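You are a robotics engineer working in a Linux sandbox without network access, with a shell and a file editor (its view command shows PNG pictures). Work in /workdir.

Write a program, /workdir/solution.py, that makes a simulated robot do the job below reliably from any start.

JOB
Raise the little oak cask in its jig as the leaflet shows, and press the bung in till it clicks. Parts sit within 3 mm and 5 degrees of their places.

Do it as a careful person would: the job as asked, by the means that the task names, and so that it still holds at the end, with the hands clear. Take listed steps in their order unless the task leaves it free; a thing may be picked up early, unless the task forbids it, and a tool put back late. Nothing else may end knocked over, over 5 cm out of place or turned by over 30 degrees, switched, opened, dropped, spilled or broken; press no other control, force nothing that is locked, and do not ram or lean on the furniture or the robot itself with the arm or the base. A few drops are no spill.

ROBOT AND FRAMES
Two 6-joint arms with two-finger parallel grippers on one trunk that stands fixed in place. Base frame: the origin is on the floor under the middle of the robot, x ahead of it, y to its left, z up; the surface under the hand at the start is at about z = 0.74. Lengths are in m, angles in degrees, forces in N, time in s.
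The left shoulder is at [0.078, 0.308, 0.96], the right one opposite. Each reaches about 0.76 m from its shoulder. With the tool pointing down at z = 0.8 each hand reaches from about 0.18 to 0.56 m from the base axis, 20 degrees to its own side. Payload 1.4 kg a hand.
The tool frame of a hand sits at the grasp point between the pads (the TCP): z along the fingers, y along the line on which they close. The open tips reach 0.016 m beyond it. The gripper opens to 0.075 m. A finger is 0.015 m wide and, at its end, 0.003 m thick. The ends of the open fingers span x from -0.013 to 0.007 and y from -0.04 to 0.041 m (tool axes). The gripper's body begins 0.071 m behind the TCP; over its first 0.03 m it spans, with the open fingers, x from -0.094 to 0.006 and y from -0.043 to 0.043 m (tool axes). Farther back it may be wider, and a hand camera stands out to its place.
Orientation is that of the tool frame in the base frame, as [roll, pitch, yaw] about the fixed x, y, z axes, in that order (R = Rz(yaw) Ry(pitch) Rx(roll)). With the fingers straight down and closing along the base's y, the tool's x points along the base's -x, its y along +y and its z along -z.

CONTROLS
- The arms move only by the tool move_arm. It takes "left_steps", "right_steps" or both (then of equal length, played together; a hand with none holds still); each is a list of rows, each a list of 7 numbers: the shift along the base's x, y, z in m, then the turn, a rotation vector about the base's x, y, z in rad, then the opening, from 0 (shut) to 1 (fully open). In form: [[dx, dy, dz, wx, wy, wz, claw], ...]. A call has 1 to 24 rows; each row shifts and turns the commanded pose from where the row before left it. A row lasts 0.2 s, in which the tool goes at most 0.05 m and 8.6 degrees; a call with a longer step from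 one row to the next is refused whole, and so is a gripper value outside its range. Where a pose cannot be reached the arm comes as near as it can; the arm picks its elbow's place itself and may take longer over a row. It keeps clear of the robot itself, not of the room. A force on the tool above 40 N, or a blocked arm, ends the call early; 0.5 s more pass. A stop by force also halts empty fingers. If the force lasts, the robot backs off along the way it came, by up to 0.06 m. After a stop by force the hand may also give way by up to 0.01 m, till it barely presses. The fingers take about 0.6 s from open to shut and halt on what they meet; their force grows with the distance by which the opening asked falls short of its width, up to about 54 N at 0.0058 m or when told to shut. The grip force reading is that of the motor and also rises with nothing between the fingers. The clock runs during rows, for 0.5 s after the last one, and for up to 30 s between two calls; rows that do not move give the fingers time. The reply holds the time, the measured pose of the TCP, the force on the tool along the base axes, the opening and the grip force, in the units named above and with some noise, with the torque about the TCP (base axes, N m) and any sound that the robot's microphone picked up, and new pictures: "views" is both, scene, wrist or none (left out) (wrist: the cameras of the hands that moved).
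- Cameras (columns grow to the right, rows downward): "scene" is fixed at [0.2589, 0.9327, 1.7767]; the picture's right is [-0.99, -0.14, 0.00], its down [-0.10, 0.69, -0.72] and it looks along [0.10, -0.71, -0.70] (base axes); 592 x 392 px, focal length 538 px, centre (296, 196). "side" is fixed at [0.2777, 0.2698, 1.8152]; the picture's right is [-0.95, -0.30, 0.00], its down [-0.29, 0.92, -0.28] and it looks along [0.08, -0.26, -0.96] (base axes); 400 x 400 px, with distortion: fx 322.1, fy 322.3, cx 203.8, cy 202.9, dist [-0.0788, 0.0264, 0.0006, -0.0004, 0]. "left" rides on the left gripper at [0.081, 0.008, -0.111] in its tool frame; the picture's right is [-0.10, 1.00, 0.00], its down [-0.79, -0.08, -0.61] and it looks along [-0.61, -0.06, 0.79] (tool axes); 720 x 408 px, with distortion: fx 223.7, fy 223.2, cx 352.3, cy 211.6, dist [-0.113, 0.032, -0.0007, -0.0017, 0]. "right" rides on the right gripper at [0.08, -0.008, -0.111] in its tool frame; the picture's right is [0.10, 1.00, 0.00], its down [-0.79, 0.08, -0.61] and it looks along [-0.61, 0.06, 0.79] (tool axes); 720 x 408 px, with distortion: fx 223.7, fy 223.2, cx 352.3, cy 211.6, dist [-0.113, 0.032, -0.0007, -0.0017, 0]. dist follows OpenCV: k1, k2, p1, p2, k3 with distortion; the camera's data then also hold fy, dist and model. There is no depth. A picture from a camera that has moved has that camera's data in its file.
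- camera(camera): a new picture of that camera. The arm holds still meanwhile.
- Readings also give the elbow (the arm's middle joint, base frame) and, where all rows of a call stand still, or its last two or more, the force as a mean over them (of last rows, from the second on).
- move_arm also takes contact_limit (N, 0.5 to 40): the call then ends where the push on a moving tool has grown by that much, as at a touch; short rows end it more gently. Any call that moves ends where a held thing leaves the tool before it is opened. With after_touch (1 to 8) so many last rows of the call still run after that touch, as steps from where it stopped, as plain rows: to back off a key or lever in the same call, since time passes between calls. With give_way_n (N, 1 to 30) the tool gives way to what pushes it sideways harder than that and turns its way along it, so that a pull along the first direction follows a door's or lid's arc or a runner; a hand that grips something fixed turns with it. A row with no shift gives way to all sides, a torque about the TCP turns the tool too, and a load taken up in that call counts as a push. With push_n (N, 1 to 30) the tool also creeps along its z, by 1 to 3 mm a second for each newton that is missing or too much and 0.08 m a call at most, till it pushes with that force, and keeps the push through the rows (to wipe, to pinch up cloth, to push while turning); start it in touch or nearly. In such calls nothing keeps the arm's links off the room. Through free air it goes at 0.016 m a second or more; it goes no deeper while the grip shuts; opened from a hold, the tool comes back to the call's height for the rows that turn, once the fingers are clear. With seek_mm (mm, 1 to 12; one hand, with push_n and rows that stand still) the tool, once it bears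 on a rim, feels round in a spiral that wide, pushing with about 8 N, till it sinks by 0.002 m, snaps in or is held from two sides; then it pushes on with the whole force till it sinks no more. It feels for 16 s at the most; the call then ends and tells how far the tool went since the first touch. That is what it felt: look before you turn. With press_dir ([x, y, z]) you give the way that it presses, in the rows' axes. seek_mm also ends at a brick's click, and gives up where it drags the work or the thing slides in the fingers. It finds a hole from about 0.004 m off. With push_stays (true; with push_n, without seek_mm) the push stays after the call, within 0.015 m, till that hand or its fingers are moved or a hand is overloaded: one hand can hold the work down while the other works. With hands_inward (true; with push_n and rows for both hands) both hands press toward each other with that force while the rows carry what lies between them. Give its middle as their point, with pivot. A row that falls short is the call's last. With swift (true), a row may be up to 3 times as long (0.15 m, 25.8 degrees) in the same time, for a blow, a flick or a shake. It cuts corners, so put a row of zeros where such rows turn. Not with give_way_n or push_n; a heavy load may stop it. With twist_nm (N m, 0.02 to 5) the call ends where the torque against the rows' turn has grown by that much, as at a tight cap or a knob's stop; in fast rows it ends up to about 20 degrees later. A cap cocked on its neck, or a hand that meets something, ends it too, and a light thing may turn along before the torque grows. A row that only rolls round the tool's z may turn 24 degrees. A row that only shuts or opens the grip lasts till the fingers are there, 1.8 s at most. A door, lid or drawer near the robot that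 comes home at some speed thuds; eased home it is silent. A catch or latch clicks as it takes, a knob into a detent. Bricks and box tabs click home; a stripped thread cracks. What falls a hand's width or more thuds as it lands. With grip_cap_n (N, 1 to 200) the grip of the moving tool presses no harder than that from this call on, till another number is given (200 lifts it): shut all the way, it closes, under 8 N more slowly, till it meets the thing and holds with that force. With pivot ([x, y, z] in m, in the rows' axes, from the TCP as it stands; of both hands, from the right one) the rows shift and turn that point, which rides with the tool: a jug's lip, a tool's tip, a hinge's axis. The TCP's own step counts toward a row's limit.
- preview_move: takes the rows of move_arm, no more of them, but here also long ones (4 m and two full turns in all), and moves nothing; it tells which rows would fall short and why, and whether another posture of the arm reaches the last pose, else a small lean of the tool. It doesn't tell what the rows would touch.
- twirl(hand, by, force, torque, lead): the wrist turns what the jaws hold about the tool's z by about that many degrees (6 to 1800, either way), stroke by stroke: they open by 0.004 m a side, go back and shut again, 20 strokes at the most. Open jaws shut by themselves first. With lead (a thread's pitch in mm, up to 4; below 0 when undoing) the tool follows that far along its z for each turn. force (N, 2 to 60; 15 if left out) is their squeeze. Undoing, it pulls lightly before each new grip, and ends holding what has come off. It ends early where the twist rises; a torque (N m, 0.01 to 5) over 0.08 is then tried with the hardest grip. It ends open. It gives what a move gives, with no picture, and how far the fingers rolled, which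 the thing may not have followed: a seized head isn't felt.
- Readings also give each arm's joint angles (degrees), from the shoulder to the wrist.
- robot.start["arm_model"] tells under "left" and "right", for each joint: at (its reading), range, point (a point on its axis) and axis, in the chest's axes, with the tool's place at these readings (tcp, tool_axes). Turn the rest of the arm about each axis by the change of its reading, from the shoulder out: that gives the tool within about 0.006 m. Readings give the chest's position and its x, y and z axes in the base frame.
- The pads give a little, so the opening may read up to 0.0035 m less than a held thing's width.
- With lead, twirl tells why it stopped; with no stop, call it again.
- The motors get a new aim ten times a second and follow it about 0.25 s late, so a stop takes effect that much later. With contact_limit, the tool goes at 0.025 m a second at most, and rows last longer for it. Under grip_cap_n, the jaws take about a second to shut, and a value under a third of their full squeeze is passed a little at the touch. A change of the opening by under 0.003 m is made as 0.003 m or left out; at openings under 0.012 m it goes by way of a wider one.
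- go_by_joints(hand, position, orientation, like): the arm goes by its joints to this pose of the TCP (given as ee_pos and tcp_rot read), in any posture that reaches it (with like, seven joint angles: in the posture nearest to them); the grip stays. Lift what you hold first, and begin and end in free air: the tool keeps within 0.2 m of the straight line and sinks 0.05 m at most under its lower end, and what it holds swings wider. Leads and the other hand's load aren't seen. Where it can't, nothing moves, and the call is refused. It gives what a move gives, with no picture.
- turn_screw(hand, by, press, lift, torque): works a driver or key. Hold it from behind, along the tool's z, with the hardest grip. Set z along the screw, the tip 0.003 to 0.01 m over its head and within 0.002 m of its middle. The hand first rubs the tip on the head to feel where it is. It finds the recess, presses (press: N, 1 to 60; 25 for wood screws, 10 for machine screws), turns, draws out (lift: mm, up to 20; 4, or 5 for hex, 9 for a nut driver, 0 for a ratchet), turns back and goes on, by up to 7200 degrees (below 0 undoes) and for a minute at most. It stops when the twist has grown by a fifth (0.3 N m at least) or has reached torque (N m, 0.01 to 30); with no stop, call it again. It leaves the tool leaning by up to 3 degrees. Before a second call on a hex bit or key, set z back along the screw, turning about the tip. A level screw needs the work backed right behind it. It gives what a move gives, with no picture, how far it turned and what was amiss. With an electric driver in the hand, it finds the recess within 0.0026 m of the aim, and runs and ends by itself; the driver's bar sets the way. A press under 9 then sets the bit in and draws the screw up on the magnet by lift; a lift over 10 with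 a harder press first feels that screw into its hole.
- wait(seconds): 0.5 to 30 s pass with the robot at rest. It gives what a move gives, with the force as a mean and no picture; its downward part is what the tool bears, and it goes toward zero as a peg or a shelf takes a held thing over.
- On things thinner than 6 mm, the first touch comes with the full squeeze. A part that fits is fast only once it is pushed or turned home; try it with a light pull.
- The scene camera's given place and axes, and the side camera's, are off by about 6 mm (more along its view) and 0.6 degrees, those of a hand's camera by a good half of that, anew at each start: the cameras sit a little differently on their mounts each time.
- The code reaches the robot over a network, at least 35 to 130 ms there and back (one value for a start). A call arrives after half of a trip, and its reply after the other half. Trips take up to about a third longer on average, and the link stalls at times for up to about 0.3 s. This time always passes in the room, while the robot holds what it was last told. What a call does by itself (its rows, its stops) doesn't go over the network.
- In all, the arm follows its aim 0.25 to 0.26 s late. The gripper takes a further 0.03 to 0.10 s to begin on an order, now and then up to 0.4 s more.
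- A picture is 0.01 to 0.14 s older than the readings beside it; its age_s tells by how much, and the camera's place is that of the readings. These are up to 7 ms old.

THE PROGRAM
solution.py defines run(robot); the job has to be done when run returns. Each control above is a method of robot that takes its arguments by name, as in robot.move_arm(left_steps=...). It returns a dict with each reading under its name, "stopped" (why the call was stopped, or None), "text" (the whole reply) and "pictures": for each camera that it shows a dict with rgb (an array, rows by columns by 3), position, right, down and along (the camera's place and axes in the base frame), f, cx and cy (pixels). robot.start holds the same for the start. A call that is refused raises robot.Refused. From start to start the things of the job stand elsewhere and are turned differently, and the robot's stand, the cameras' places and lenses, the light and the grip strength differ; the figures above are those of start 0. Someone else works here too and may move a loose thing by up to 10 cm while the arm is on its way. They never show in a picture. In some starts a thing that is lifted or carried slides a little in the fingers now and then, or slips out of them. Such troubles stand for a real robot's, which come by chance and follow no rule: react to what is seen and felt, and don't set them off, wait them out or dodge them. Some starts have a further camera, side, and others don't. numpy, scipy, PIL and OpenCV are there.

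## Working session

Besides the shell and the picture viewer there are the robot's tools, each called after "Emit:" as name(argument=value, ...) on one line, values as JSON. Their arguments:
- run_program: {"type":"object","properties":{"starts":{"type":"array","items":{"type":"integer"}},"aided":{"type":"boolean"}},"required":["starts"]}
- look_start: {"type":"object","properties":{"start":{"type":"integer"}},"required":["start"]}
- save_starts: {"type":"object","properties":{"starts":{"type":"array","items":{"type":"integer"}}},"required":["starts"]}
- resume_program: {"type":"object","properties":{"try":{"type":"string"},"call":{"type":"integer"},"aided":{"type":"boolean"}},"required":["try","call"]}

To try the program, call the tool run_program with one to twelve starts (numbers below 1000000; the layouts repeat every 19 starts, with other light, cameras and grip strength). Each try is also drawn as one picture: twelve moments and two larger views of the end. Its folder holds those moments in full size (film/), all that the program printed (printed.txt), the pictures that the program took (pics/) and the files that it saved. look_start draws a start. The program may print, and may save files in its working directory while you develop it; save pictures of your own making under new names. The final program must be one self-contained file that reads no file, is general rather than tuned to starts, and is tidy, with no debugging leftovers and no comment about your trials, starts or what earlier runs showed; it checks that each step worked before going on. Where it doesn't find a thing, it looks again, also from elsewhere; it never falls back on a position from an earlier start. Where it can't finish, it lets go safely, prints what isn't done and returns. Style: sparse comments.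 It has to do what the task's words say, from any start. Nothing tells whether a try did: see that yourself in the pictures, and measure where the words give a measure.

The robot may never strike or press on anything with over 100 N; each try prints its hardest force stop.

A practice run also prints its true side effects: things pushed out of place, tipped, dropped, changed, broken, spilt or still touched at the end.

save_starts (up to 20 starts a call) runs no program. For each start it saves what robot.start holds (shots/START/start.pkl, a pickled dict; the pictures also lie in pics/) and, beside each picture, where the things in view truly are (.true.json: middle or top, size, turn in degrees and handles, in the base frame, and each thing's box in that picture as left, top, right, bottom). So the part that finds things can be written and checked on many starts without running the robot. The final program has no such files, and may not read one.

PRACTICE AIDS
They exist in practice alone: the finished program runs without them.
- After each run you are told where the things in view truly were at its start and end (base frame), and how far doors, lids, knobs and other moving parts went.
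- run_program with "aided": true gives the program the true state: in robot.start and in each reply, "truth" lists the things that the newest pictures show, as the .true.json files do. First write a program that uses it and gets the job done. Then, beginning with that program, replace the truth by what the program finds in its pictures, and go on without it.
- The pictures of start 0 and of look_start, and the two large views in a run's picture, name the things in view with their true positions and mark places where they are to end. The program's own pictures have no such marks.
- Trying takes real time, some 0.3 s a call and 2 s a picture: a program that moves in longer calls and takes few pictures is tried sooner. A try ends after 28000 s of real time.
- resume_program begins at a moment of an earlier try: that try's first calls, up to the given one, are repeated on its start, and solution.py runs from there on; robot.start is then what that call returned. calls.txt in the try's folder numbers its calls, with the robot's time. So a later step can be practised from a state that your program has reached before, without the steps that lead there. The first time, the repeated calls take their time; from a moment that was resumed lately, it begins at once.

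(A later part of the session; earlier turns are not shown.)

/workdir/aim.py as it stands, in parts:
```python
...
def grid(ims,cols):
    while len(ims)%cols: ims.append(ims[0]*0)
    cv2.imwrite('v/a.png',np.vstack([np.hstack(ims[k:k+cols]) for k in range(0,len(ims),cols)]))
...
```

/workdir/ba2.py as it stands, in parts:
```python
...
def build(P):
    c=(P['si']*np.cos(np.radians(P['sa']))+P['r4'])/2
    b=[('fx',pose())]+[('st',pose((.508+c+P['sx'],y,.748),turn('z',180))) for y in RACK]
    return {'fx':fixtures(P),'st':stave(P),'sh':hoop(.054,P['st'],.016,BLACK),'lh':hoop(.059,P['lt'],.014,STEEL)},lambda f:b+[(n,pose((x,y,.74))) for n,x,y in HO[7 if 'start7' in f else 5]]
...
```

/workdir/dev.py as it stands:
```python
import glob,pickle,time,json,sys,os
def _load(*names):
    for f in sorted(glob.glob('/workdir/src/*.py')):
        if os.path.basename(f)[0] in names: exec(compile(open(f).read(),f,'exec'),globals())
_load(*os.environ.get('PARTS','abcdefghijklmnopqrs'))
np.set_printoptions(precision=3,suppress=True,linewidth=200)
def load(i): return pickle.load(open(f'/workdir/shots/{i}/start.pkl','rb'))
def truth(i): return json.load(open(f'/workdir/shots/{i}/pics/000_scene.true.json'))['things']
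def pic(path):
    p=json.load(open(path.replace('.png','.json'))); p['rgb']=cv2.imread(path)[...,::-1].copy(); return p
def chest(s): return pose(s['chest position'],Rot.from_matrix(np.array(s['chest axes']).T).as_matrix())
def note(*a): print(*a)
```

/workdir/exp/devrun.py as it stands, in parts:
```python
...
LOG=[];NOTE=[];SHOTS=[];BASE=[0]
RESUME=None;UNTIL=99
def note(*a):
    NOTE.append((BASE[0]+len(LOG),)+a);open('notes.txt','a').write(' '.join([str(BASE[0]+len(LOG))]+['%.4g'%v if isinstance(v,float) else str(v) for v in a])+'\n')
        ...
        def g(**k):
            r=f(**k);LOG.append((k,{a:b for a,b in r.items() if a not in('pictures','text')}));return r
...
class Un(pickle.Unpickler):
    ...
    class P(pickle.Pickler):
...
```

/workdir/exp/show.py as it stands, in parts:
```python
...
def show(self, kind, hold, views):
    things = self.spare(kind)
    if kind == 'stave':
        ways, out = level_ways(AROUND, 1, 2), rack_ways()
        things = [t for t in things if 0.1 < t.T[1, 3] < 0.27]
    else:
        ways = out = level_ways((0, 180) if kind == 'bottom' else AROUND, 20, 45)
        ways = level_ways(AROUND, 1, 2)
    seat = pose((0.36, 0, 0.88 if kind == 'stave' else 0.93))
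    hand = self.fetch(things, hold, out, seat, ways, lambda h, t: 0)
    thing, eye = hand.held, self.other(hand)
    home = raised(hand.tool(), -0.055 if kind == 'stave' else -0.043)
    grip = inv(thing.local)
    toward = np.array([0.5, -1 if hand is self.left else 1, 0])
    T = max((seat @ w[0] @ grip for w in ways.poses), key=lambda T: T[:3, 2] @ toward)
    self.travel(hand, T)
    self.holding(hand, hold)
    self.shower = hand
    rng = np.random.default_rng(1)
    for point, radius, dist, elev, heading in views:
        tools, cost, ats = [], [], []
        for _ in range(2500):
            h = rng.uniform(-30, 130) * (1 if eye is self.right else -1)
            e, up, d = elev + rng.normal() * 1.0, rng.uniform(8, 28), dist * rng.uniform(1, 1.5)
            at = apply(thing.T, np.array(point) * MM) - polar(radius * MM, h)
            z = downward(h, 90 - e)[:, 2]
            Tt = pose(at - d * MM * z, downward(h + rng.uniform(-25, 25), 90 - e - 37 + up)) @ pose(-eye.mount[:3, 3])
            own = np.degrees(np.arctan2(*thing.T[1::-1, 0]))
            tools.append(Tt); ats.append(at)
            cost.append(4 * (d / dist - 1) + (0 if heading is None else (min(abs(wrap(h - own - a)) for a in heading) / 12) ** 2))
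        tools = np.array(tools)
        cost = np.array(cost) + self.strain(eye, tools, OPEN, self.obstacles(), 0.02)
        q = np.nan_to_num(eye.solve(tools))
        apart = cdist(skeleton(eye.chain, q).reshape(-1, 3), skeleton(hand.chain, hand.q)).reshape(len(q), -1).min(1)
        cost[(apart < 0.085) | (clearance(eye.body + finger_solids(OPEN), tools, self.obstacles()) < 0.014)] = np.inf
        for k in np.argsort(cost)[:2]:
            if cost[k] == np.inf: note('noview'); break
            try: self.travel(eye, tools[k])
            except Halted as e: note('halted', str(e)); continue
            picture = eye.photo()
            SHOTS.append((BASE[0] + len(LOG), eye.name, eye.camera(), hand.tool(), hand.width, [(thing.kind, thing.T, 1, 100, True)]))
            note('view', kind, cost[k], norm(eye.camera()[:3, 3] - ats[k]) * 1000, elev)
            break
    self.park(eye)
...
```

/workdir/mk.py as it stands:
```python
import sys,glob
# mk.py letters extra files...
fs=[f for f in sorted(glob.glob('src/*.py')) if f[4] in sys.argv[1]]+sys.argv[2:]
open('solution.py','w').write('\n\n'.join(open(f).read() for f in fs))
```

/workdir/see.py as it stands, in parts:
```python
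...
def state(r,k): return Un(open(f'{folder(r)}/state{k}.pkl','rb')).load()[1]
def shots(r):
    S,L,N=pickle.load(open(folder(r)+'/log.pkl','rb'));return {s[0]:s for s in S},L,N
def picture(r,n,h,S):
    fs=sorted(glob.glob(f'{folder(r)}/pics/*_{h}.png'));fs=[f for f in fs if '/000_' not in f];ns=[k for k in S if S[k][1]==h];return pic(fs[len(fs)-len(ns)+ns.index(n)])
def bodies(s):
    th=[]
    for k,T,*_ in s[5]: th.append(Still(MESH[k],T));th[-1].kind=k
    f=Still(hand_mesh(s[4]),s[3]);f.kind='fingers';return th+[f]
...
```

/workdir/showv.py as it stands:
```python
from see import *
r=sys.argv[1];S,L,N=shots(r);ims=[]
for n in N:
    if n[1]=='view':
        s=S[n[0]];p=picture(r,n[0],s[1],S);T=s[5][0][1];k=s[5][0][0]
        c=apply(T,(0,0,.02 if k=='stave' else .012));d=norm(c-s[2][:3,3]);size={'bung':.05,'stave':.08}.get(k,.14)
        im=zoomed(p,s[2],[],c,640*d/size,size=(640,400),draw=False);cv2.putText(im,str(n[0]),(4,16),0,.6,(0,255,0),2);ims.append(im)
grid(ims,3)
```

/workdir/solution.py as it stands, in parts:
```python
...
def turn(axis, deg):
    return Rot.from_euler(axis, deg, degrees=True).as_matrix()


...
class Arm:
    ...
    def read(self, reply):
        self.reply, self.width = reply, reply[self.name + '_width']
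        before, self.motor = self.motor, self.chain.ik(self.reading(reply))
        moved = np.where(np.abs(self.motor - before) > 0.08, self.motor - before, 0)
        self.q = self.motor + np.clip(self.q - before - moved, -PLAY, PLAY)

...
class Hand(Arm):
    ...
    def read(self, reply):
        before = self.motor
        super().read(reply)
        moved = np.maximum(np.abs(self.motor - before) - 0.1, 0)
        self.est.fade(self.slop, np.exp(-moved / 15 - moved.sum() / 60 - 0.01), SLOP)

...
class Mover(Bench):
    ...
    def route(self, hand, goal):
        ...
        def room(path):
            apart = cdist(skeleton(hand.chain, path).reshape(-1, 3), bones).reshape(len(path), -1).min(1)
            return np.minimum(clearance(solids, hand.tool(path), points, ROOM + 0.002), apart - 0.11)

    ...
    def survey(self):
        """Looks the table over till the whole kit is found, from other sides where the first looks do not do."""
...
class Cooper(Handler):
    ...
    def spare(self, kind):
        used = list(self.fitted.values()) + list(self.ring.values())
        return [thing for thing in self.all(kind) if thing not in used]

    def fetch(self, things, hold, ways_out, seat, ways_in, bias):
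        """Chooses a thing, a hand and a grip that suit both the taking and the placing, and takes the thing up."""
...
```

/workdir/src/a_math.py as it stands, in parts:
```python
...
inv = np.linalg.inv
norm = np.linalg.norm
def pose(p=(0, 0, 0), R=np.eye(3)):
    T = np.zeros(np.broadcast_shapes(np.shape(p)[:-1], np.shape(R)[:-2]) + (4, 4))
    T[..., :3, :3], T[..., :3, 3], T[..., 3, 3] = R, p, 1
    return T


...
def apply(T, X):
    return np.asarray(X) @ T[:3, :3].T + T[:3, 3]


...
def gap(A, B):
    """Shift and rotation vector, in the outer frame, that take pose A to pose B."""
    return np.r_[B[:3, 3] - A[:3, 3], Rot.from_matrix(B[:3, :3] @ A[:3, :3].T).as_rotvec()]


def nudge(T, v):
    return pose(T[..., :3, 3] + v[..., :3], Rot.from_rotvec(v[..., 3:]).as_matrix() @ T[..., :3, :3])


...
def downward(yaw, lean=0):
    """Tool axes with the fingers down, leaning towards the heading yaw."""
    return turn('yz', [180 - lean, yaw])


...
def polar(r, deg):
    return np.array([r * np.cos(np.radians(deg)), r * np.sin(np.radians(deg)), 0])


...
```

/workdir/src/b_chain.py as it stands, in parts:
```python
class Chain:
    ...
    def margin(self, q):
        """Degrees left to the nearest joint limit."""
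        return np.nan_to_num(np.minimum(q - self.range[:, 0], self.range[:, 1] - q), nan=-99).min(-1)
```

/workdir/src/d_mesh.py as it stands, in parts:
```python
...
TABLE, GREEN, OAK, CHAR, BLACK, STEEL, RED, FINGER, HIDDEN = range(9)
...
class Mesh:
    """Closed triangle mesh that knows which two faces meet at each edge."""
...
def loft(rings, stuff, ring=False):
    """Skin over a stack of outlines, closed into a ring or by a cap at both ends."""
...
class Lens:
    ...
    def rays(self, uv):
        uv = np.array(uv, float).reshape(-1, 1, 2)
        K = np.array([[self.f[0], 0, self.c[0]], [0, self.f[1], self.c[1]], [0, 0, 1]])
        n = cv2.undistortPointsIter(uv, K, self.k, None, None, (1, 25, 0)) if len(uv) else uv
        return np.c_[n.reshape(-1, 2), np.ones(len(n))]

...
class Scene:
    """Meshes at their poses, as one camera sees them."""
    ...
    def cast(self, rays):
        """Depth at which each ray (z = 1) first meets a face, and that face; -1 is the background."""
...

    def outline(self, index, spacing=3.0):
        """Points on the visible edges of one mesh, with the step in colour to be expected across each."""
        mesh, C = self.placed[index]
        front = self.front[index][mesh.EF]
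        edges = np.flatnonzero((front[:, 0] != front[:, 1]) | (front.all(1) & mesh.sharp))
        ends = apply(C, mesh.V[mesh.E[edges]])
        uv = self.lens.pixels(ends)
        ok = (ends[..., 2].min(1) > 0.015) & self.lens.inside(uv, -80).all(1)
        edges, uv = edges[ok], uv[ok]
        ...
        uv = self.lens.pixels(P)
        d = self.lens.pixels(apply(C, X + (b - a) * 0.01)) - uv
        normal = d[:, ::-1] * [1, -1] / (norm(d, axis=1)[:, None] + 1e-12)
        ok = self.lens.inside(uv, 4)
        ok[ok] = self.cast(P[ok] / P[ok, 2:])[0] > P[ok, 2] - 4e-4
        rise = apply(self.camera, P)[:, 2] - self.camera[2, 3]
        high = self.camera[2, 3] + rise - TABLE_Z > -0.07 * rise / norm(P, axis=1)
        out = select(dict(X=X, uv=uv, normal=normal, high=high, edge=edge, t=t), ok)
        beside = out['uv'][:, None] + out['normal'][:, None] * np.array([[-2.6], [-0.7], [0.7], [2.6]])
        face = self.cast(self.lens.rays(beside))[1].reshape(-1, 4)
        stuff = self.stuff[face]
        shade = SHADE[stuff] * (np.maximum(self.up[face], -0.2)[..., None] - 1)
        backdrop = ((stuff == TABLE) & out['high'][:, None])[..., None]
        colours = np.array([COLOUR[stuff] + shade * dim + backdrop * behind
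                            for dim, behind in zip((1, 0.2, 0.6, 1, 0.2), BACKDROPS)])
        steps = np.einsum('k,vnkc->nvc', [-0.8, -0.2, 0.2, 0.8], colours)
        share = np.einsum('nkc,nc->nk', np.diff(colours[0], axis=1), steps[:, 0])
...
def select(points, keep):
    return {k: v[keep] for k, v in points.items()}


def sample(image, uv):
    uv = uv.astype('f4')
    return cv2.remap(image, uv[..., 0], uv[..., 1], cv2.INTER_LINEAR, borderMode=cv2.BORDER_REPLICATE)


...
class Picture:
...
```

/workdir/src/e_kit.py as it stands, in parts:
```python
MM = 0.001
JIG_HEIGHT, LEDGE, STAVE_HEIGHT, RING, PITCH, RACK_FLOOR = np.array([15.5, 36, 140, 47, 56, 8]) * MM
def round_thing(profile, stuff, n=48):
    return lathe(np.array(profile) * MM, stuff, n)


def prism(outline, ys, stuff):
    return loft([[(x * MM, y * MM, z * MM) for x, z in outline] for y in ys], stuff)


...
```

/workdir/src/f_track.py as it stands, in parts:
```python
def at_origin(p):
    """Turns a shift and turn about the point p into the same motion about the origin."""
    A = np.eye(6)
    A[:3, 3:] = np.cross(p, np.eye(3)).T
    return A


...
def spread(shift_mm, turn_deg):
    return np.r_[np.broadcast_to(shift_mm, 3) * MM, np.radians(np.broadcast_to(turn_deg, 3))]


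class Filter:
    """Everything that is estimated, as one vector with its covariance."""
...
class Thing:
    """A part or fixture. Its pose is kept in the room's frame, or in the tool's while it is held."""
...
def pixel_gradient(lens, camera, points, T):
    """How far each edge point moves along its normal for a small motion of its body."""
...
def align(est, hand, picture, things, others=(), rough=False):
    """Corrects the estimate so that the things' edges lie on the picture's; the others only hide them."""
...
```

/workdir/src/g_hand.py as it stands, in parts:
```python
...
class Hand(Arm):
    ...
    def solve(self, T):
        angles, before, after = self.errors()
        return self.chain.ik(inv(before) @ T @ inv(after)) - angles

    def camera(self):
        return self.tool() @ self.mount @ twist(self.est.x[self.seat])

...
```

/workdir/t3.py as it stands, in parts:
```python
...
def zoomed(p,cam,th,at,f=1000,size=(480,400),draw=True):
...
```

View /workdir/v/a.png

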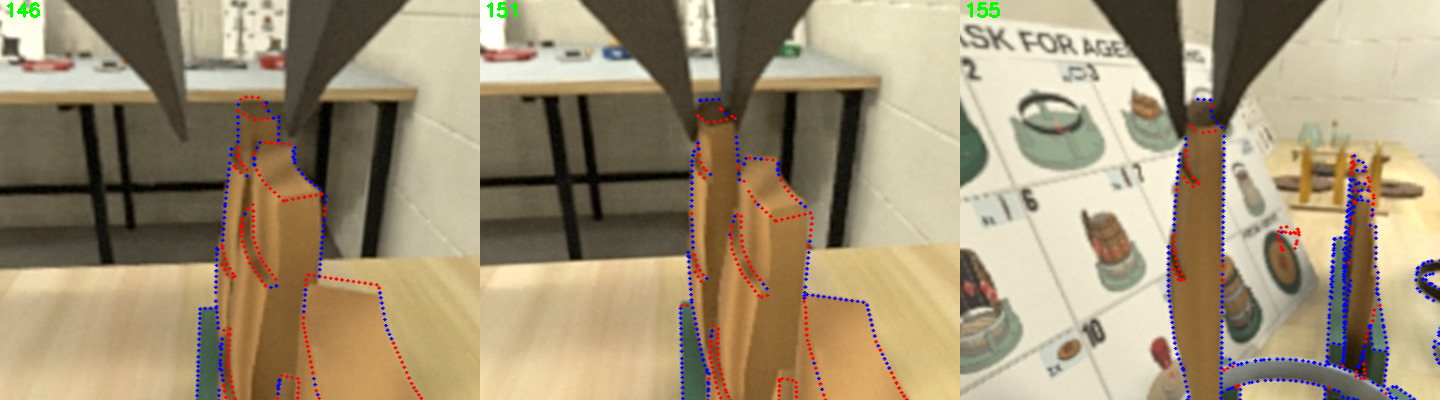

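```bash
cd /workdir && export OMP_NUM_THREADS=1 && python3 - <<'E'
from see import *
np.set_printoptions(precision=1)
b=state('015',2);print(b.right.chain.range.T)
eye=b.right
for at in [(0.36,0,.93),(0.42,0.05,.93),(.40,.1,.95)]:
  for h in (20,50,80):
    for e in (0,-20):
        z=downward(h,90-e)[:,2];T=pose(np.array(at)-.08*z,downward(h,90-e-37+18))@pose(-eye.mount[:3,3])
        print(at,h,e,eye.solve(T),eye.chain.margin(eye.solve(T)))
E
```

```text
[[-148.  -88.    2.  -88.    2. -118.]
 [ 173.  118.  175.   88.  178.  118.]]
(0.36, 0, 0.93) 20 0 [ 53.1   8.4 124.3 -21.5 122.2  15.7] 50.70634125927934
(0.36, 0, 0.93) 20 -20 [ 57.3  11.3 140.7 -64.3 128.6   3.2] 23.723896926071134
(0.36, 0, 0.93) 50 0 [ 45.5   5.5 128.8 -26.6  86.9   2.1] 46.21722769297034
(0.36, 0, 0.93) 50 -20 [ 44.9   7.3 145.9 -65.6  86.2   3.8] 22.363570614858105
(0.36, 0, 0.93) 80 0 [ 38.    8.5 123.7 -18.7  51.9 -12.8] 49.874219981792336
(0.36, 0, 0.93) 80 -20 [ 33.   12.7 139.7 -65.4  44.4   4.8] 22.57651085899097
(0.42, 0.05, 0.93) 20 0 [ 50.8  23.6 104.6 -17.5 120.   14.6] 57.96218772857482
(0.42, 0.05, 0.93) 20 -20 [ 53.9  24.4 121.9 -58.5 125.2   3.3] 29.462079884914182
(0.42, 0.05, 0.93) 50 0 [ 44.5  21.  109.3 -22.5  86.    1.8] 65.46824344456354
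(0.42, 0.05, 0.93) 50 -20 [ 43.9  21.2 127.1 -60.7  85.2   3.8] 27.33012833198979
(0.42, 0.05, 0.93) 80 0 [ 38.4  24.1 103.3 -14.1  52.2 -12.6] 50.23377267767703
(0.42, 0.05, 0.93) 80 -20 [ 34.4  26.  120.1 -59.1  45.8   4.8] 28.911765576524758
(0.4, 0.1, 0.95) 20 0 [ 56.7  27.8  92.9  -8.7 125.5  17.4] 52.46873004710477
(0.4, 0.1, 0.95) 20 -20 [ 60.1  27.  112.  -51.2 131.4   3.2] 36.82657119273374
(0.4, 0.1, 0.95) 50 0 [ 51.1  23.9 100.1 -16.4  92.2   4. ] 71.62874275790034
(0.4, 0.1, 0.95) 50 -20 [ 51.2  22.2 119.5 -54.   92.5   3.8] 33.952431685046875
(0.4, 0.1, 0.95) 80 0 [ 45.   26.2  95.9 -10.8  58.3  -9.2] 56.323320284359866
(0.4, 0.1, 0.95) 80 -20 [ 41.8  25.7 114.6 -53.1  53.1   4.6] 34.852925818173894
```

```bash
cd /workdir && export OMP_NUM_THREADS=1 && python3 - <<'E'
s=open('exp/show.py').read()
s=s.replace("downward(h + rng.uniform(-25, 25), 90 - e - 37 + up)) @ pose(-eye.mount[:3, 3])","downward(h, 90 - e) @ turn('zy', [rng.uniform(-110, 110), 0]) @ turn('y', 37 - up)) @ pose(-eye.mount[:3, 3])")
s=s.replace("apart < 0.085","apart < 0.04").replace("rng.uniform(8, 28)","rng.uniform(0, 26)")
s=s.replace("""    hand = self.fetch(things, hold, out, seat, ways, lambda h, t: 0)
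""","""    try: hand = self.fetch(things, hold, out, seat, ways, lambda h, t: 0)
    except Failed:
        self.survey(); hand = self.fetch(self.spare(kind), hold, out, seat, ways, lambda h, t: 0)
""").replace("for k in np.argsort(cost)[:2]","note('n',np.isfinite(cost).sum())\n        for k in np.argsort(cost)[:2]")
open('exp/show.py','w').write(s)
E
python3 - <<'E'
from see import *
import dev
exec(open('exp/show.py').read())
np.set_printoptions(precision=2)
T=pose((0,0,0),downward(30,90)@turn('y',37-20));b=state('015',2);print((T@b.right.mount)[:3,2],T[:3,2],downward(30,90)[:,2])
E
python3 mk.py abcdefghijklmnopq exp/devrun.py exp/show.py && sed -i "s/RESUME=None/RESUME=('012_start3',1)/; s/apart - 0.11/apart - (0.02 if getattr(self,'shower',None) else 0.11)/" solution.py && python3 -c "import ast;ast.parse(open('solution.py').read())"
```

```text
[0.78 0.52 0.35] [ 0.83  0.48 -0.29] [0.87 0.5  0.  ]
```

Emit:
resume_program(try="012_start3", call=28, aided=true)

```text
start 3: the program ran to its end; ended at 699 s after 183 calls; force stops 0; side effects: none; picture: runs/016_start3/film.png
truly, at the start (base frame, m): small hoop middle [0.41, 0.145, 0.748], turned -92.0 degrees; large hoop middle [0.382, -0.25, 0.747], turned -89.0 degrees; large hoop middle [0.421, 0.335, 0.747], turned -93.0 degrees; small hoop middle [0.382, -0.393, 0.748], turned -103.0 degrees; cask bottom middle [0.402, 0.03, 0.757], turned -89.0 degrees; oak stave middle [0.508, 0.092, 0.818], turned -90.0 degrees; oak stave middle [0.508, 0.148, 0.818], turned -90.0 degrees; oak stave middle [0.508, 0.204, 0.818], turned -90.0 degrees; oak stave middle [0.508, 0.26, 0.818], turned -90.0 degrees; oak stave middle [0.508, 0.316, 0.818], turned -90.0 degrees; oak stave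 middle [0.508, -0.192, 0.818], turned -90.0 degrees; oak stave middle [0.508, -0.248, 0.818], turned -90.0 degrees; oak stave middle [0.508, -0.304, 0.818], turned -90.0 degrees; oak stave middle [0.508, -0.36, 0.818], turned -90.0 degrees; cask head middle [0.401, -0.101, 0.754], turned -94.0 degrees; bung middle [0.591, -0.471, 0.754], turned -57.0 degrees
truly, at the end (base frame, m): small hoop middle [0.409, 0.146, 0.748], turned -93.0 degrees; large hoop middle [0.379, -0.25, 0.747], turned -89.0 degrees; large hoop middle [0.421, 0.335, 0.747], turned -93.0 degrees; small hoop middle [0.424, -0.483, 0.748], turned -102.0 degrees; cask bottom middle [0.396, 0.034, 0.757], turned -89.0 degrees; oak stave middle [0.508, 0.092, 0.818], turned -90.0 degrees; oak stave middle [0.435, 0.148, 0.768], turned -91.0 degrees; oak stave middle [0.508, 0.204, 0.818], turned -90.0 degrees; oak stave middle [0.508, 0.26, 0.818], turned -90.0 degrees; oak stave middle [0.508, 0.316, 0.818], turned -90.0 degrees; oak stave middle [0.508, -0.192, 0.818], turned -90.0 degrees; oak stave middle [0.508, -0.248, 0.818], turned -90.0 degrees; oak stave middle [0.508, -0.304, 0.818], turned -90.0 degrees; oak stave middle [0.508, -0.36, 0.818], turned -90.0 degrees; cask head middle [0.392, -0.105, 0.754], turned -95.0 degrees; bung middle [0.588, -0.47, 0.754], turned -57.0 degrees
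```

```bash
cd /workdir && export OMP_NUM_THREADS=1 && grep -v " n " runs/016*/notes.txt | cut -c1-110; python3 showv.py 016
```

```text
28 STEP 1 ('bottom',) 1
28 plan 0.01531 left bottom [0.4 0.  0.7] lean 25 [  0.   0.   0.   0.   0. 180.]
37 grip bottom [-0.7 -0.   0.4  0.  -0.   0. ] 0.063
39 held bottom 0.6883 234 0.063 [  5.    0.2  41.  175.6   0.3 -38.1]
41 held bottom 0.7163 228 0.063 [  5.1   0.1  41.1 175.8  -1.8 -38.2]
41 halted no clear way
41 halted no clear way
41 noview
44 view bottom 0.1185 37.28 35
52 STEP 2 ('head',) 105
52 plan 0.0001002 right head [ 0.4 -0.1  0.7] lean 25 [  0.   0.   0.   0.   0. -60.]
64 grip head [ 0.3  0.  -0.2  0.   0.   0. ] 0.0393
66 held head 0.8954 306 0.0393 [   0.    -3.5   34.8 -112.6  113.2   26. ]
68 held head 0.8742 302 0.0393 [   0.1   -3.4   34.7 -112.2  113.3   26.5]
71 view head 2.05 125.2 0
71 noview
79 STEP 3 ('bung',) 126
79 plan 0.0002146 right bung [ 0.6 -0.5  0.7] lean 25 [   0.    0.    0.   -0.   -0. -100.]
91 grip bung [-0.6  0.   0.7 -0.   0.1 -0. ] 0.0264
93 held bung 0.978 65 0.0264 [   0.2   -5.8   37.1 -113.9  114.6   23.8]
96 held bung 0.9642 68 0.0264 [   0.2   -6.3   37.4 -113.7  114.9   24. ]
96 halted no clear way
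96 halted no clear way
96 noview
103 STEP 4 ('small hoop',) 232
103 plan 0.04006 left small hoop [0.4 0.1 0.7] lean 25 [   0.    0.    0.   -0.   -0. -120.]
118 grip small hoop [ 1.3 -0.   0.3 -0.   0.2  0. ] 0.0012
120 held small hoop 0.8613 347 0.0012 [  53.5   -2.8   22.4 -114.9  112.5   25.6]
122 held small hoop 0.7763 366 0.0012 [  53.6   -2.7   22.  -115.1  112.7   26.2]
125 view small hoop 1.65 129.6 0
125 noview
125 noview
133 STEP 5 ('large hoop',) 255
133 plan 0.09001 right large hoop [ 0.4 -0.2  0.7] lean 25 [  0.   0.   0.  -0.  -0. -90.]
155 grip large hoop [ 0.4  0.  -0.7 -0.   0.5  0. ] 0.0006
157 held large hoop 0.9082 381 0.0006 [  58.5   -2.8   20.8 -113.8  113.5   26.6]
159 held large hoop 0.9464 380 0.0006 [  58.1   -2.4   20.5 -114.   113.5   26.4]
162 view large hoop 1.438 128.9 0
162 noview
165 view large hoop 2.041 63.78 -30
173 STEP 6 ('stave',) 291
173 plan 0.08463 left stave [0.5 0.1 0.7] lean 35 [ 0.   0.   0.   0.  -0.7  0. ]
194 grip stave [-0.5 -0.   0.3 -0.  -0.8  0. ] 0.0084
196 held stave 0.8964 139 0.0084 [  -0.6   -3.1  144.5 -108.9  106.    32.9]
198 held stave 0.8897 140 0.0084 [  -0.8   -2.7  145.  -109.4  105.9   32.4]
201 view stave 1.239 52.73 0
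201 halted no clear way
201 halted no clear way
203 view stave 1.101 84.64 0
203 noviewTraceback (most recent call last):
  File "/workdir/showv.py", line 7, in <module>
    im=zoomed(p,s[2],[],c,640*d/size,size=(640,400),draw=False);cv2.putText(im,str(n[0]),(4,16),0,.6,(0,255,0),2);ims.append(im)
  File "/workdir/zv.py", line 6, in zoomed
    sc=Scene(L,cam,[(t.mesh,t.T) for t in th])
  File "/workdir/src/d_mesh.py", line 129, in __init__
    P, stuff, up, owner = map(np.concatenate, zip(*faces))
    ^^^^^^^^^^^^^^^^^^^
ValueError: not enough values to unpack (expected 4, got 0)
```

View /workdir/v/a.png

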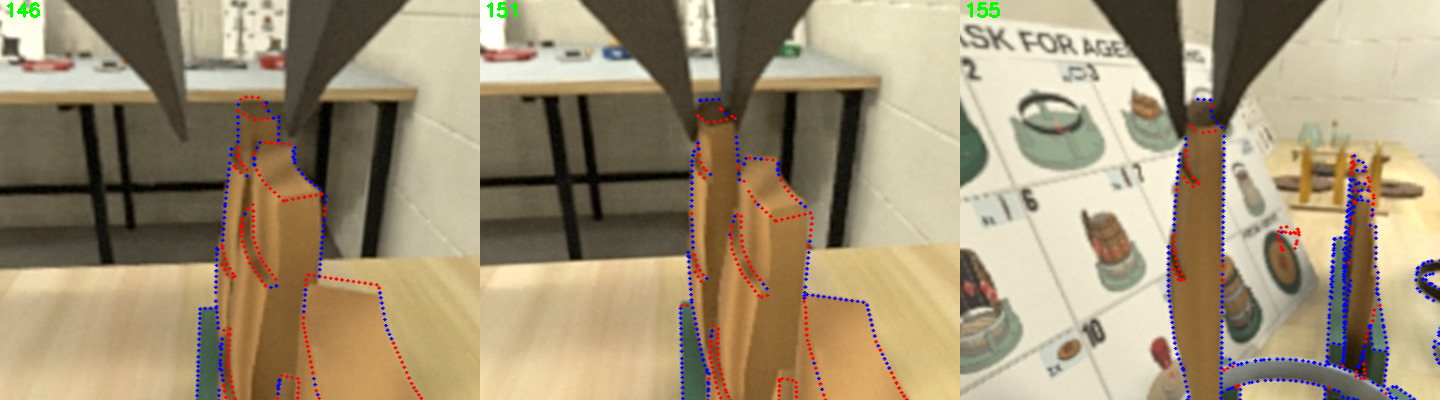

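```bash
cd /workdir && export OMP_NUM_THREADS=1 && sed -i 's/zoomed(p,s\[2\],\[\],c/zoomed(p,s[2],bodies(s),c/' showv.py && python3 showv.py 016
```

```text
(no output)
```

View /workdir/v/a.png

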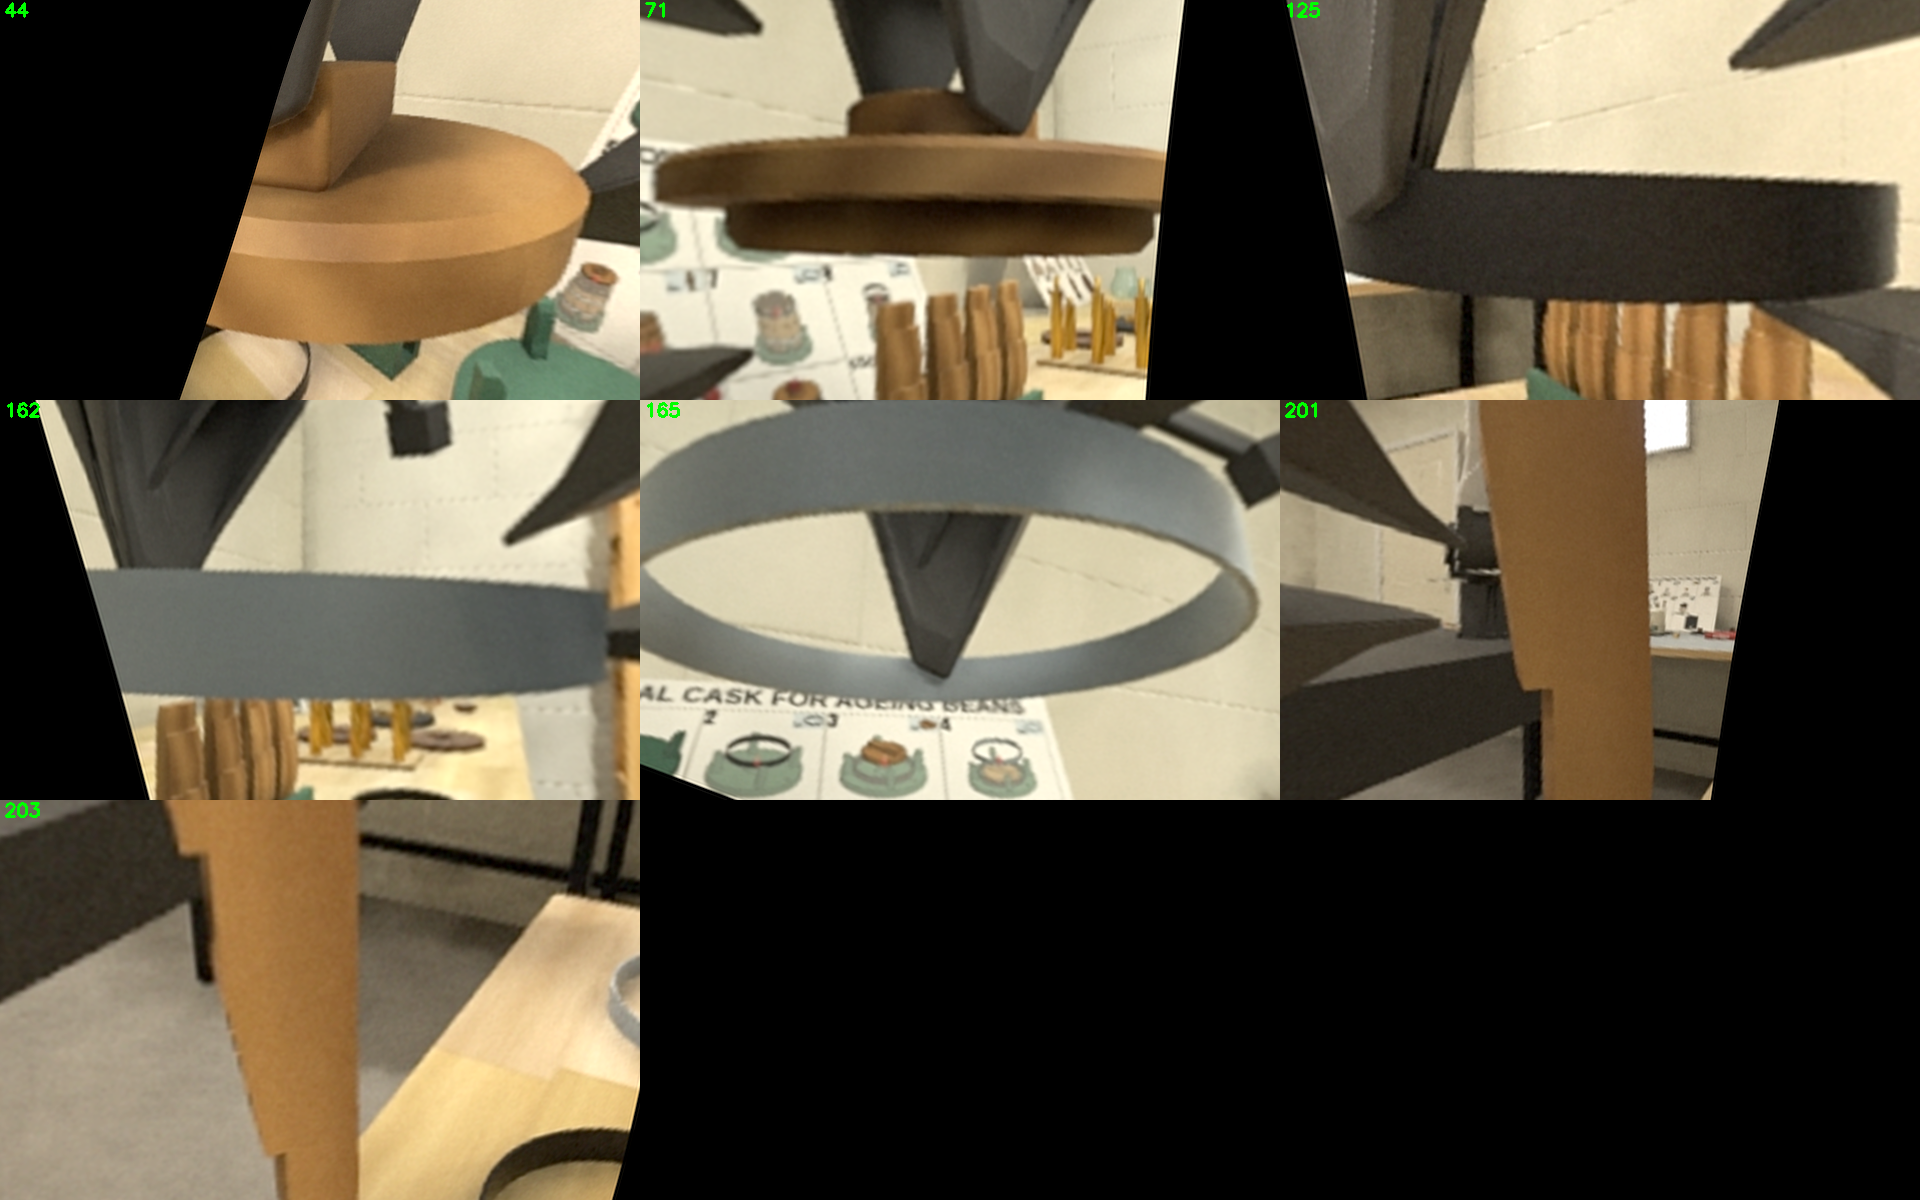

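```bash
cd /workdir && export OMP_NUM_THREADS=1 && python3 - <<'E'
from see import *
r='016';S,L,N=shots(r);ims=[]
for n,at,f,d in [(201,(0,0,4),500,0),(203,(0,0,12),900,0),(203,(0,0,100),500,1),(165,(0,0,0),330,1),(44,(0,0,14),300,1),(71,(0,0,10),600,1)]:
    s=S[n];p=picture(r,n,s[1],S);T=s[5][0][1]
    im=zoomed(p,s[2],bodies(s),apply(T,np.array(at)*MM),f,size=(520,440),draw=False);ims.append(im)
grid(ims,3)
E
```

```text
(no output)
```

View /workdir/v/a.png

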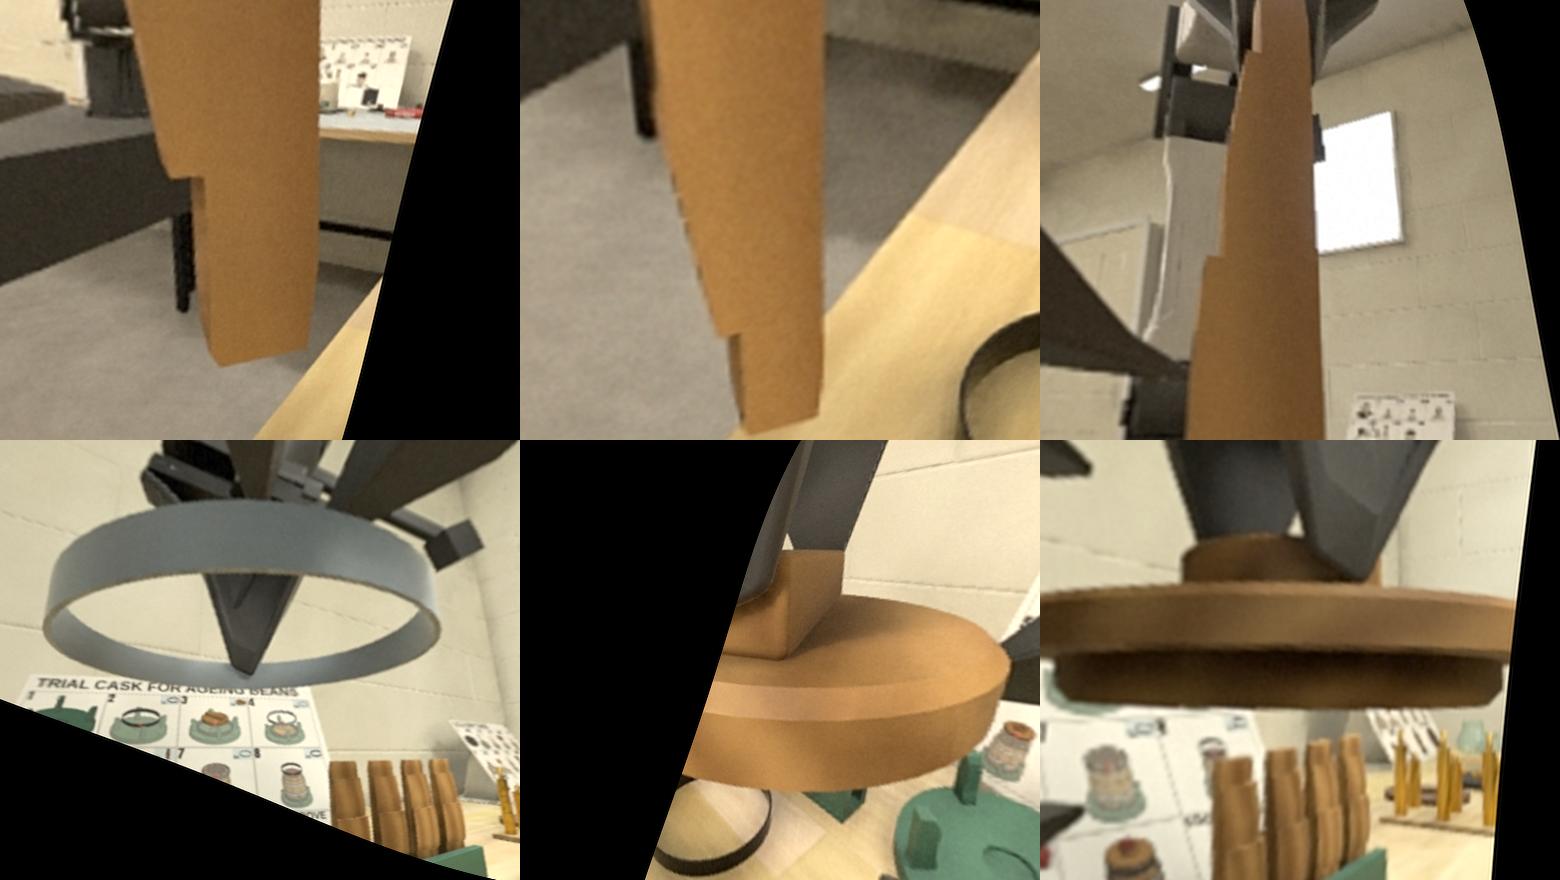

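```bash
cd /workdir && export OMP_NUM_THREADS=1 && cat > fit.py <<'E'
# shape fit: free pose per (picture, thing), shared dimensions
from see import *
import inspect,textwrap
src=open('src/d_mesh.py').read();a=src.index('    def outline');b=src.index("        beside = out['uv']")
exec(textwrap.dedent(src[a:b]).replace('def outline','def plain')+"    out['rim']=(self.front[index][mesh.EF[out['edge']]]).sum(1)==1\n    return select(out,self.stuff[self.cast(self.lens.rays(out['uv']))[1]]!=HIDDEN)\n")
def peaks(pc,o,reach):
    off=np.arange(-reach-1,reach+1.01,.25);n=o['normal'][:,None];uv=o['uv'][:,None]+n*off[:,None]
    v=sum(sample(pc.rgb,uv+n[...,::-1]*[s,-s]) for s in(-1,0,1))/3;g=norm(v[:,4:]-v[:,:-4],axis=2);x=off[2:-2]
    m=(g[:,1:-1]>=g[:,:-2])&(g[:,1:-1]>g[:,2:]);k=(m*np.sqrt(g[:,1:-1])*np.exp(-(x[1:-1]/reach)**2)).argmax(1)+1;i=np.arange(len(k))
    top=g[i,k];w=np.clip(g-.6*top[:,None],0,None)*(abs(x-x[k][:,None])<1.1)
    return (w*x).sum(1)/(w.sum(1)+1e-9),top*m[i,k-1]
def views(kind,runs,dmax,seen=.5,every=1):
    out=[]
    for r in runs:
        S,L,N=shots(r);shown={n[0] for n in N if n[1]=='view'};last=None
        for n,s in S.items():
            for i,t in enumerate(s[5]):
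                if t[0]==kind and norm(t[1][:3,3]-s[2][:3,3])<dmax and t[2]>seen and t[3]>60:
                    rel=inv(s[2])@t[1]
                    if any(norm(gap(rel,v['rel'])[:3])<.02 for v in out): continue
                    p=picture(r,n,s[1],S);th=bodies(s);v=dict(name=f'{r}:{n}',p=p,pc=Picture(p),cam=s[2],T=t[1],rel=rel,others=th[:i]+th[i+1:])
                    if n in shown:
                        est=Filter();cam=Cam(est,s[2],spread(4,1));x=Thing(est,kind,t[1],spread(1,1));align(est,cam,v['pc'],[x],v['others'],rough=True);v['cam'],v['T']=cam.camera(),x.T;v['shown']=1
                    out.append(v)
    return out[::every]
def fit(build,P,free,V,reaches=(3,2.5,2,1.5,1.5)):
    P0=dict(P)
    for reach in reaches:
        pcs=[build(P)]+[build({**P,k:P[k]+.01}) for k in free];mesh=Mesh(*pcs[0]);Vs=[np.vstack([p[0] for p in pc]) for pc in pcs];data=[]
        for v in V:
            L=v['pc'].lens;sc=Scene(L,v['cam'],[(mesh,v['T'])]+[(t.mesh,t.T) for t in v['others']]);o=plain(sc,0,2.5)
            G=pixel_gradient(L,v['cam'],o,v['T'])[0];d,h=peaks(v['pc'],o,reach*(2 if v.get('shown') and reach>2 else 1));e=mesh.E[o['edge']]
            Jg=np.stack([(((W[e[:,0]]*(1-o['t'])+W[e[:,1]]*o['t'])-o['X'])@v['T'][:3,:3].T*G[:,:3]).sum(1)/.01 for W in Vs[1:]],1)
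            data.append((G@at_origin(v['T'][:3,3]),Jg,d,np.clip((h-1.5)/8,0,1)*np.where(o['rim'],1,.6)));v['o'],v['d'],v['h']=o,d,h
        dg=np.zeros(len(free));dp=[np.zeros(6)]*len(V)
        for it in range(6):
            H=np.eye(len(free))/1.5**2;b=np.array([P0[k]-P[k] for k in free])/1.5**2;keep=[];rs=[]
            for (Jp,Jg,d,w),x in zip(data,dp):
                r=d-Jp@x-Jg@dg;W=w/(1+(r/(reach*.25 if it else reach))**2)**2/3;rs.append(r[w>.5])
                A=inv(Jp.T@(Jp*W[:,None])+np.diag(1/spread(2,2)**2));B=Jp.T@(Jg*W[:,None]);a=Jp.T@(W*d)
                H+=Jg.T@(Jg*W[:,None])-B.T@A@B;b+=Jg.T@(W*d)-B.T@A@a;keep.append((A,B,a))
            dg=np.linalg.solve(H,b);dp=[A@(a-B@dg) for A,B,a in keep]
        for k,x in zip(free,dg): P[k]+=x
        for v,x in zip(V,dp): v['T']=nudge(v['T'],x)
    print(len(V),'views, med',np.median(abs(np.concatenate(rs))).round(2),' '.join(f'{k}={P[k]:.2f}({s:.2f})' for k,s in zip(free,np.sqrt(np.diag(inv(H))))))
    return mesh
def draw(v,mesh,at,f,size=(520,440)):
    im=zoomed(v['p'],v['cam'],v['others'],apply(v['T'],np.array(at)*MM),f,size,draw=False)
    z=apply(inv(v['cam'])@v['T'],np.array(at)*MM);z/=norm(z);x=np.cross(z,v['cam'][2,:3]);x/=norm(x);R=np.c_[x,np.cross(z,x),z]
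    o=plain(Scene(v['pc'].lens,v['cam'],[(mesh,v['T'])]+[(t.mesh,t.T) for t in v['others']]),0,3);Q=apply(inv(v['cam'])@v['T'],o['X'])@R
    for u in Q[:,:2]/Q[:,2:]*f+np.array(size)/2:
        if abs(u).max()<2000: cv2.circle(im,tuple(np.round(u*8).astype(int)),6,(255,0,0),-1,16,3)
    cv2.putText(im,v['name'],(4,16),0,.6,(0,255,0),2);return im
E
cat > fit1.py <<'E'
from fit import *
R=['016','012','013','015'];ims=[]
near=lambda V:min(V,key=lambda v:norm(v['rel'][:3,3]))
for kind,Rr,Hh,st in(('small hoop',54,16,BLACK),('large hoop',59,14,STEEL)):
    V=views(kind,R,.2);m=fit(lambda P:[round_thing([(Rr-P['wb'],0),(Rr,0),(Rr-P['taper'],P['h']),(Rr-P['taper']-P['wt'],P['h'])],st)],dict(wb=1.5,wt=1.5,taper=0,h=Hh),['wb','wt','taper','h'],V)
V=views('bottom',R,.22);b=lambda P:[round_thing([(0.1,0),(P['sr'],0),(P['sr'],P['z0']),(42,P['z0']),(42,P['z1']-P['cz']),(42-P['cr'],P['z1']),(0.1,P['z1'])],OAK),prism([(-P['w'],P['z1']),(P['w'],P['z1']),(P['w'],34),(-P['w'],34)],(-P['l'],P['l']),OAK)]
m=fit(b,dict(sr=14,z0=7,z1=20,cz=3,cr=3,w=8,l=32),['z0','z1','cz','cr','w','l'],V);ims.append(draw(near(V),m,(0,0,14),300))
V=views('head',R,.22);b=lambda P:[round_thing([(P['hb'],0),(P['pr']-P['cr'],0),(P['pr'],P['cz']),(P['pr'],P['z0']),(52.5,P['z0']),(52.5,P['z1']-P['tz']),(52.5-P['tr'],P['z1']),(P['br'],P['z1']),(P['br'],29),(P['ht'],29),(P['hb'],29-P['hz'])],OAK)]
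m=fit(b,dict(hb=10,pr=42,cr=2.5,cz=2.5,z0=7,z1=15,tz=1,tr=1,br=20,ht=12,hz=2),['pr','cr','cz','z0','z1','tz','tr','br','ht','hb','hz'],V);ims+=[draw([v for v in V if v.get('shown')][0],m,(0,0,10),550),draw(near([v for v in V if not v.get('shown')]),m,(0,0,15),600)]
def b(P):
    lv=[(0,P['ro']-P['oc'],P['ri']+P['ic'],P['ins']),(P['th'],P['ro'],P['ri'],0),(P['z1'],P['ro'],P['ri'],0),(P['z1']+.05,P['r1'],P['ri'],0),(33,P['r2'],P['ri'],0),(P['z2'],P['r3'],P['ri'],0),(P['z2']+.05,P['r4'],P['ri'],0),(70,P['r5'],P['ri'],0),
      (P['z3']-.05,P['r4'],P['ri'],0),(P['z3'],P['r3'],P['ri'],0),(107,P['r2'],P['ri'],0),(P['z4']-.05,P['r1'],P['ri'],0),(P['z4'],P['ro'],P['ri'],0),(137,P['ro'],P['ri'],0),(140,P['ro']-P['tc'],P['ri'],0)]
    return [loft([[polar(r*MM,a*(P['ang']-np.degrees(ins/r)))+(-RING,0,z*MM) for r,way in((o,1),(i,-1)) for a in way*np.linspace(-1,1,5)] for z,o,i,ins in lv],[OAK]*5+[CHAR]*4+[OAK])]
V=views('stave',R+['014'],.2);P=dict(ro=50.8,ri=42.7,oc=0,ic=0,ins=1.8,th=8,z1=16,r1=53.3,r2=55.3,r3=56.5,r4=58.3,r5=59.3,z2=49.5,z3=90.5,z4=124,tc=0,ang=19.8)
m=fit(b,P,[k for k in P if k not in('ri',)],V);sh=[v for v in V if v.get('shown')];ims+=[draw(sh[0],m,(0,0,12),500),draw(sh[1],m,(0,0,30),500),draw(sh[1],m,(0,0,110),500)]
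grid(ims,3)
E
time python3 fit1.py
```

```text
3 views, med 0.13 wb=1.29(0.37) wt=1.57(0.20) taper=-0.02(0.19) h=15.36(0.25)
5 views, med 0.14 wb=1.79(0.27) wt=1.80(0.09) taper=-0.05(0.12) h=13.54(0.20)
10 views, med 0.17 z0=8.67(0.24) z1=20.82(0.20) cz=2.65(0.15) cr=2.66(0.10) w=7.74(0.11) l=31.46(0.19)
7 views, med 0.19 pr=41.92(0.56) cr=2.63(0.91) cz=2.73(0.36) z0=8.06(0.12) z1=15.17(0.14) tz=1.57(0.09) tr=1.32(0.11) br=19.53(0.13) ht=11.61(0.21) hb=10.19(0.99) hz=2.08(1.43)
7 views, med 0.22 ro=51.08(0.09) oc=0.14(0.14) ic=0.02(0.27) ins=2.04(0.61) th=7.79(0.80) z1=15.65(0.39) r1=53.39(0.10) r2=55.87(0.11) r3=56.14(0.12) r4=58.39(0.12) r5=59.77(0.15) z2=50.00(0.35) z3=90.13(0.27) z4=124.24(0.18) tc=0.02(0.15) ang=20.02(0.30)
real	0m8.236s
user	0m8.053s
sys	0m0.232s
```

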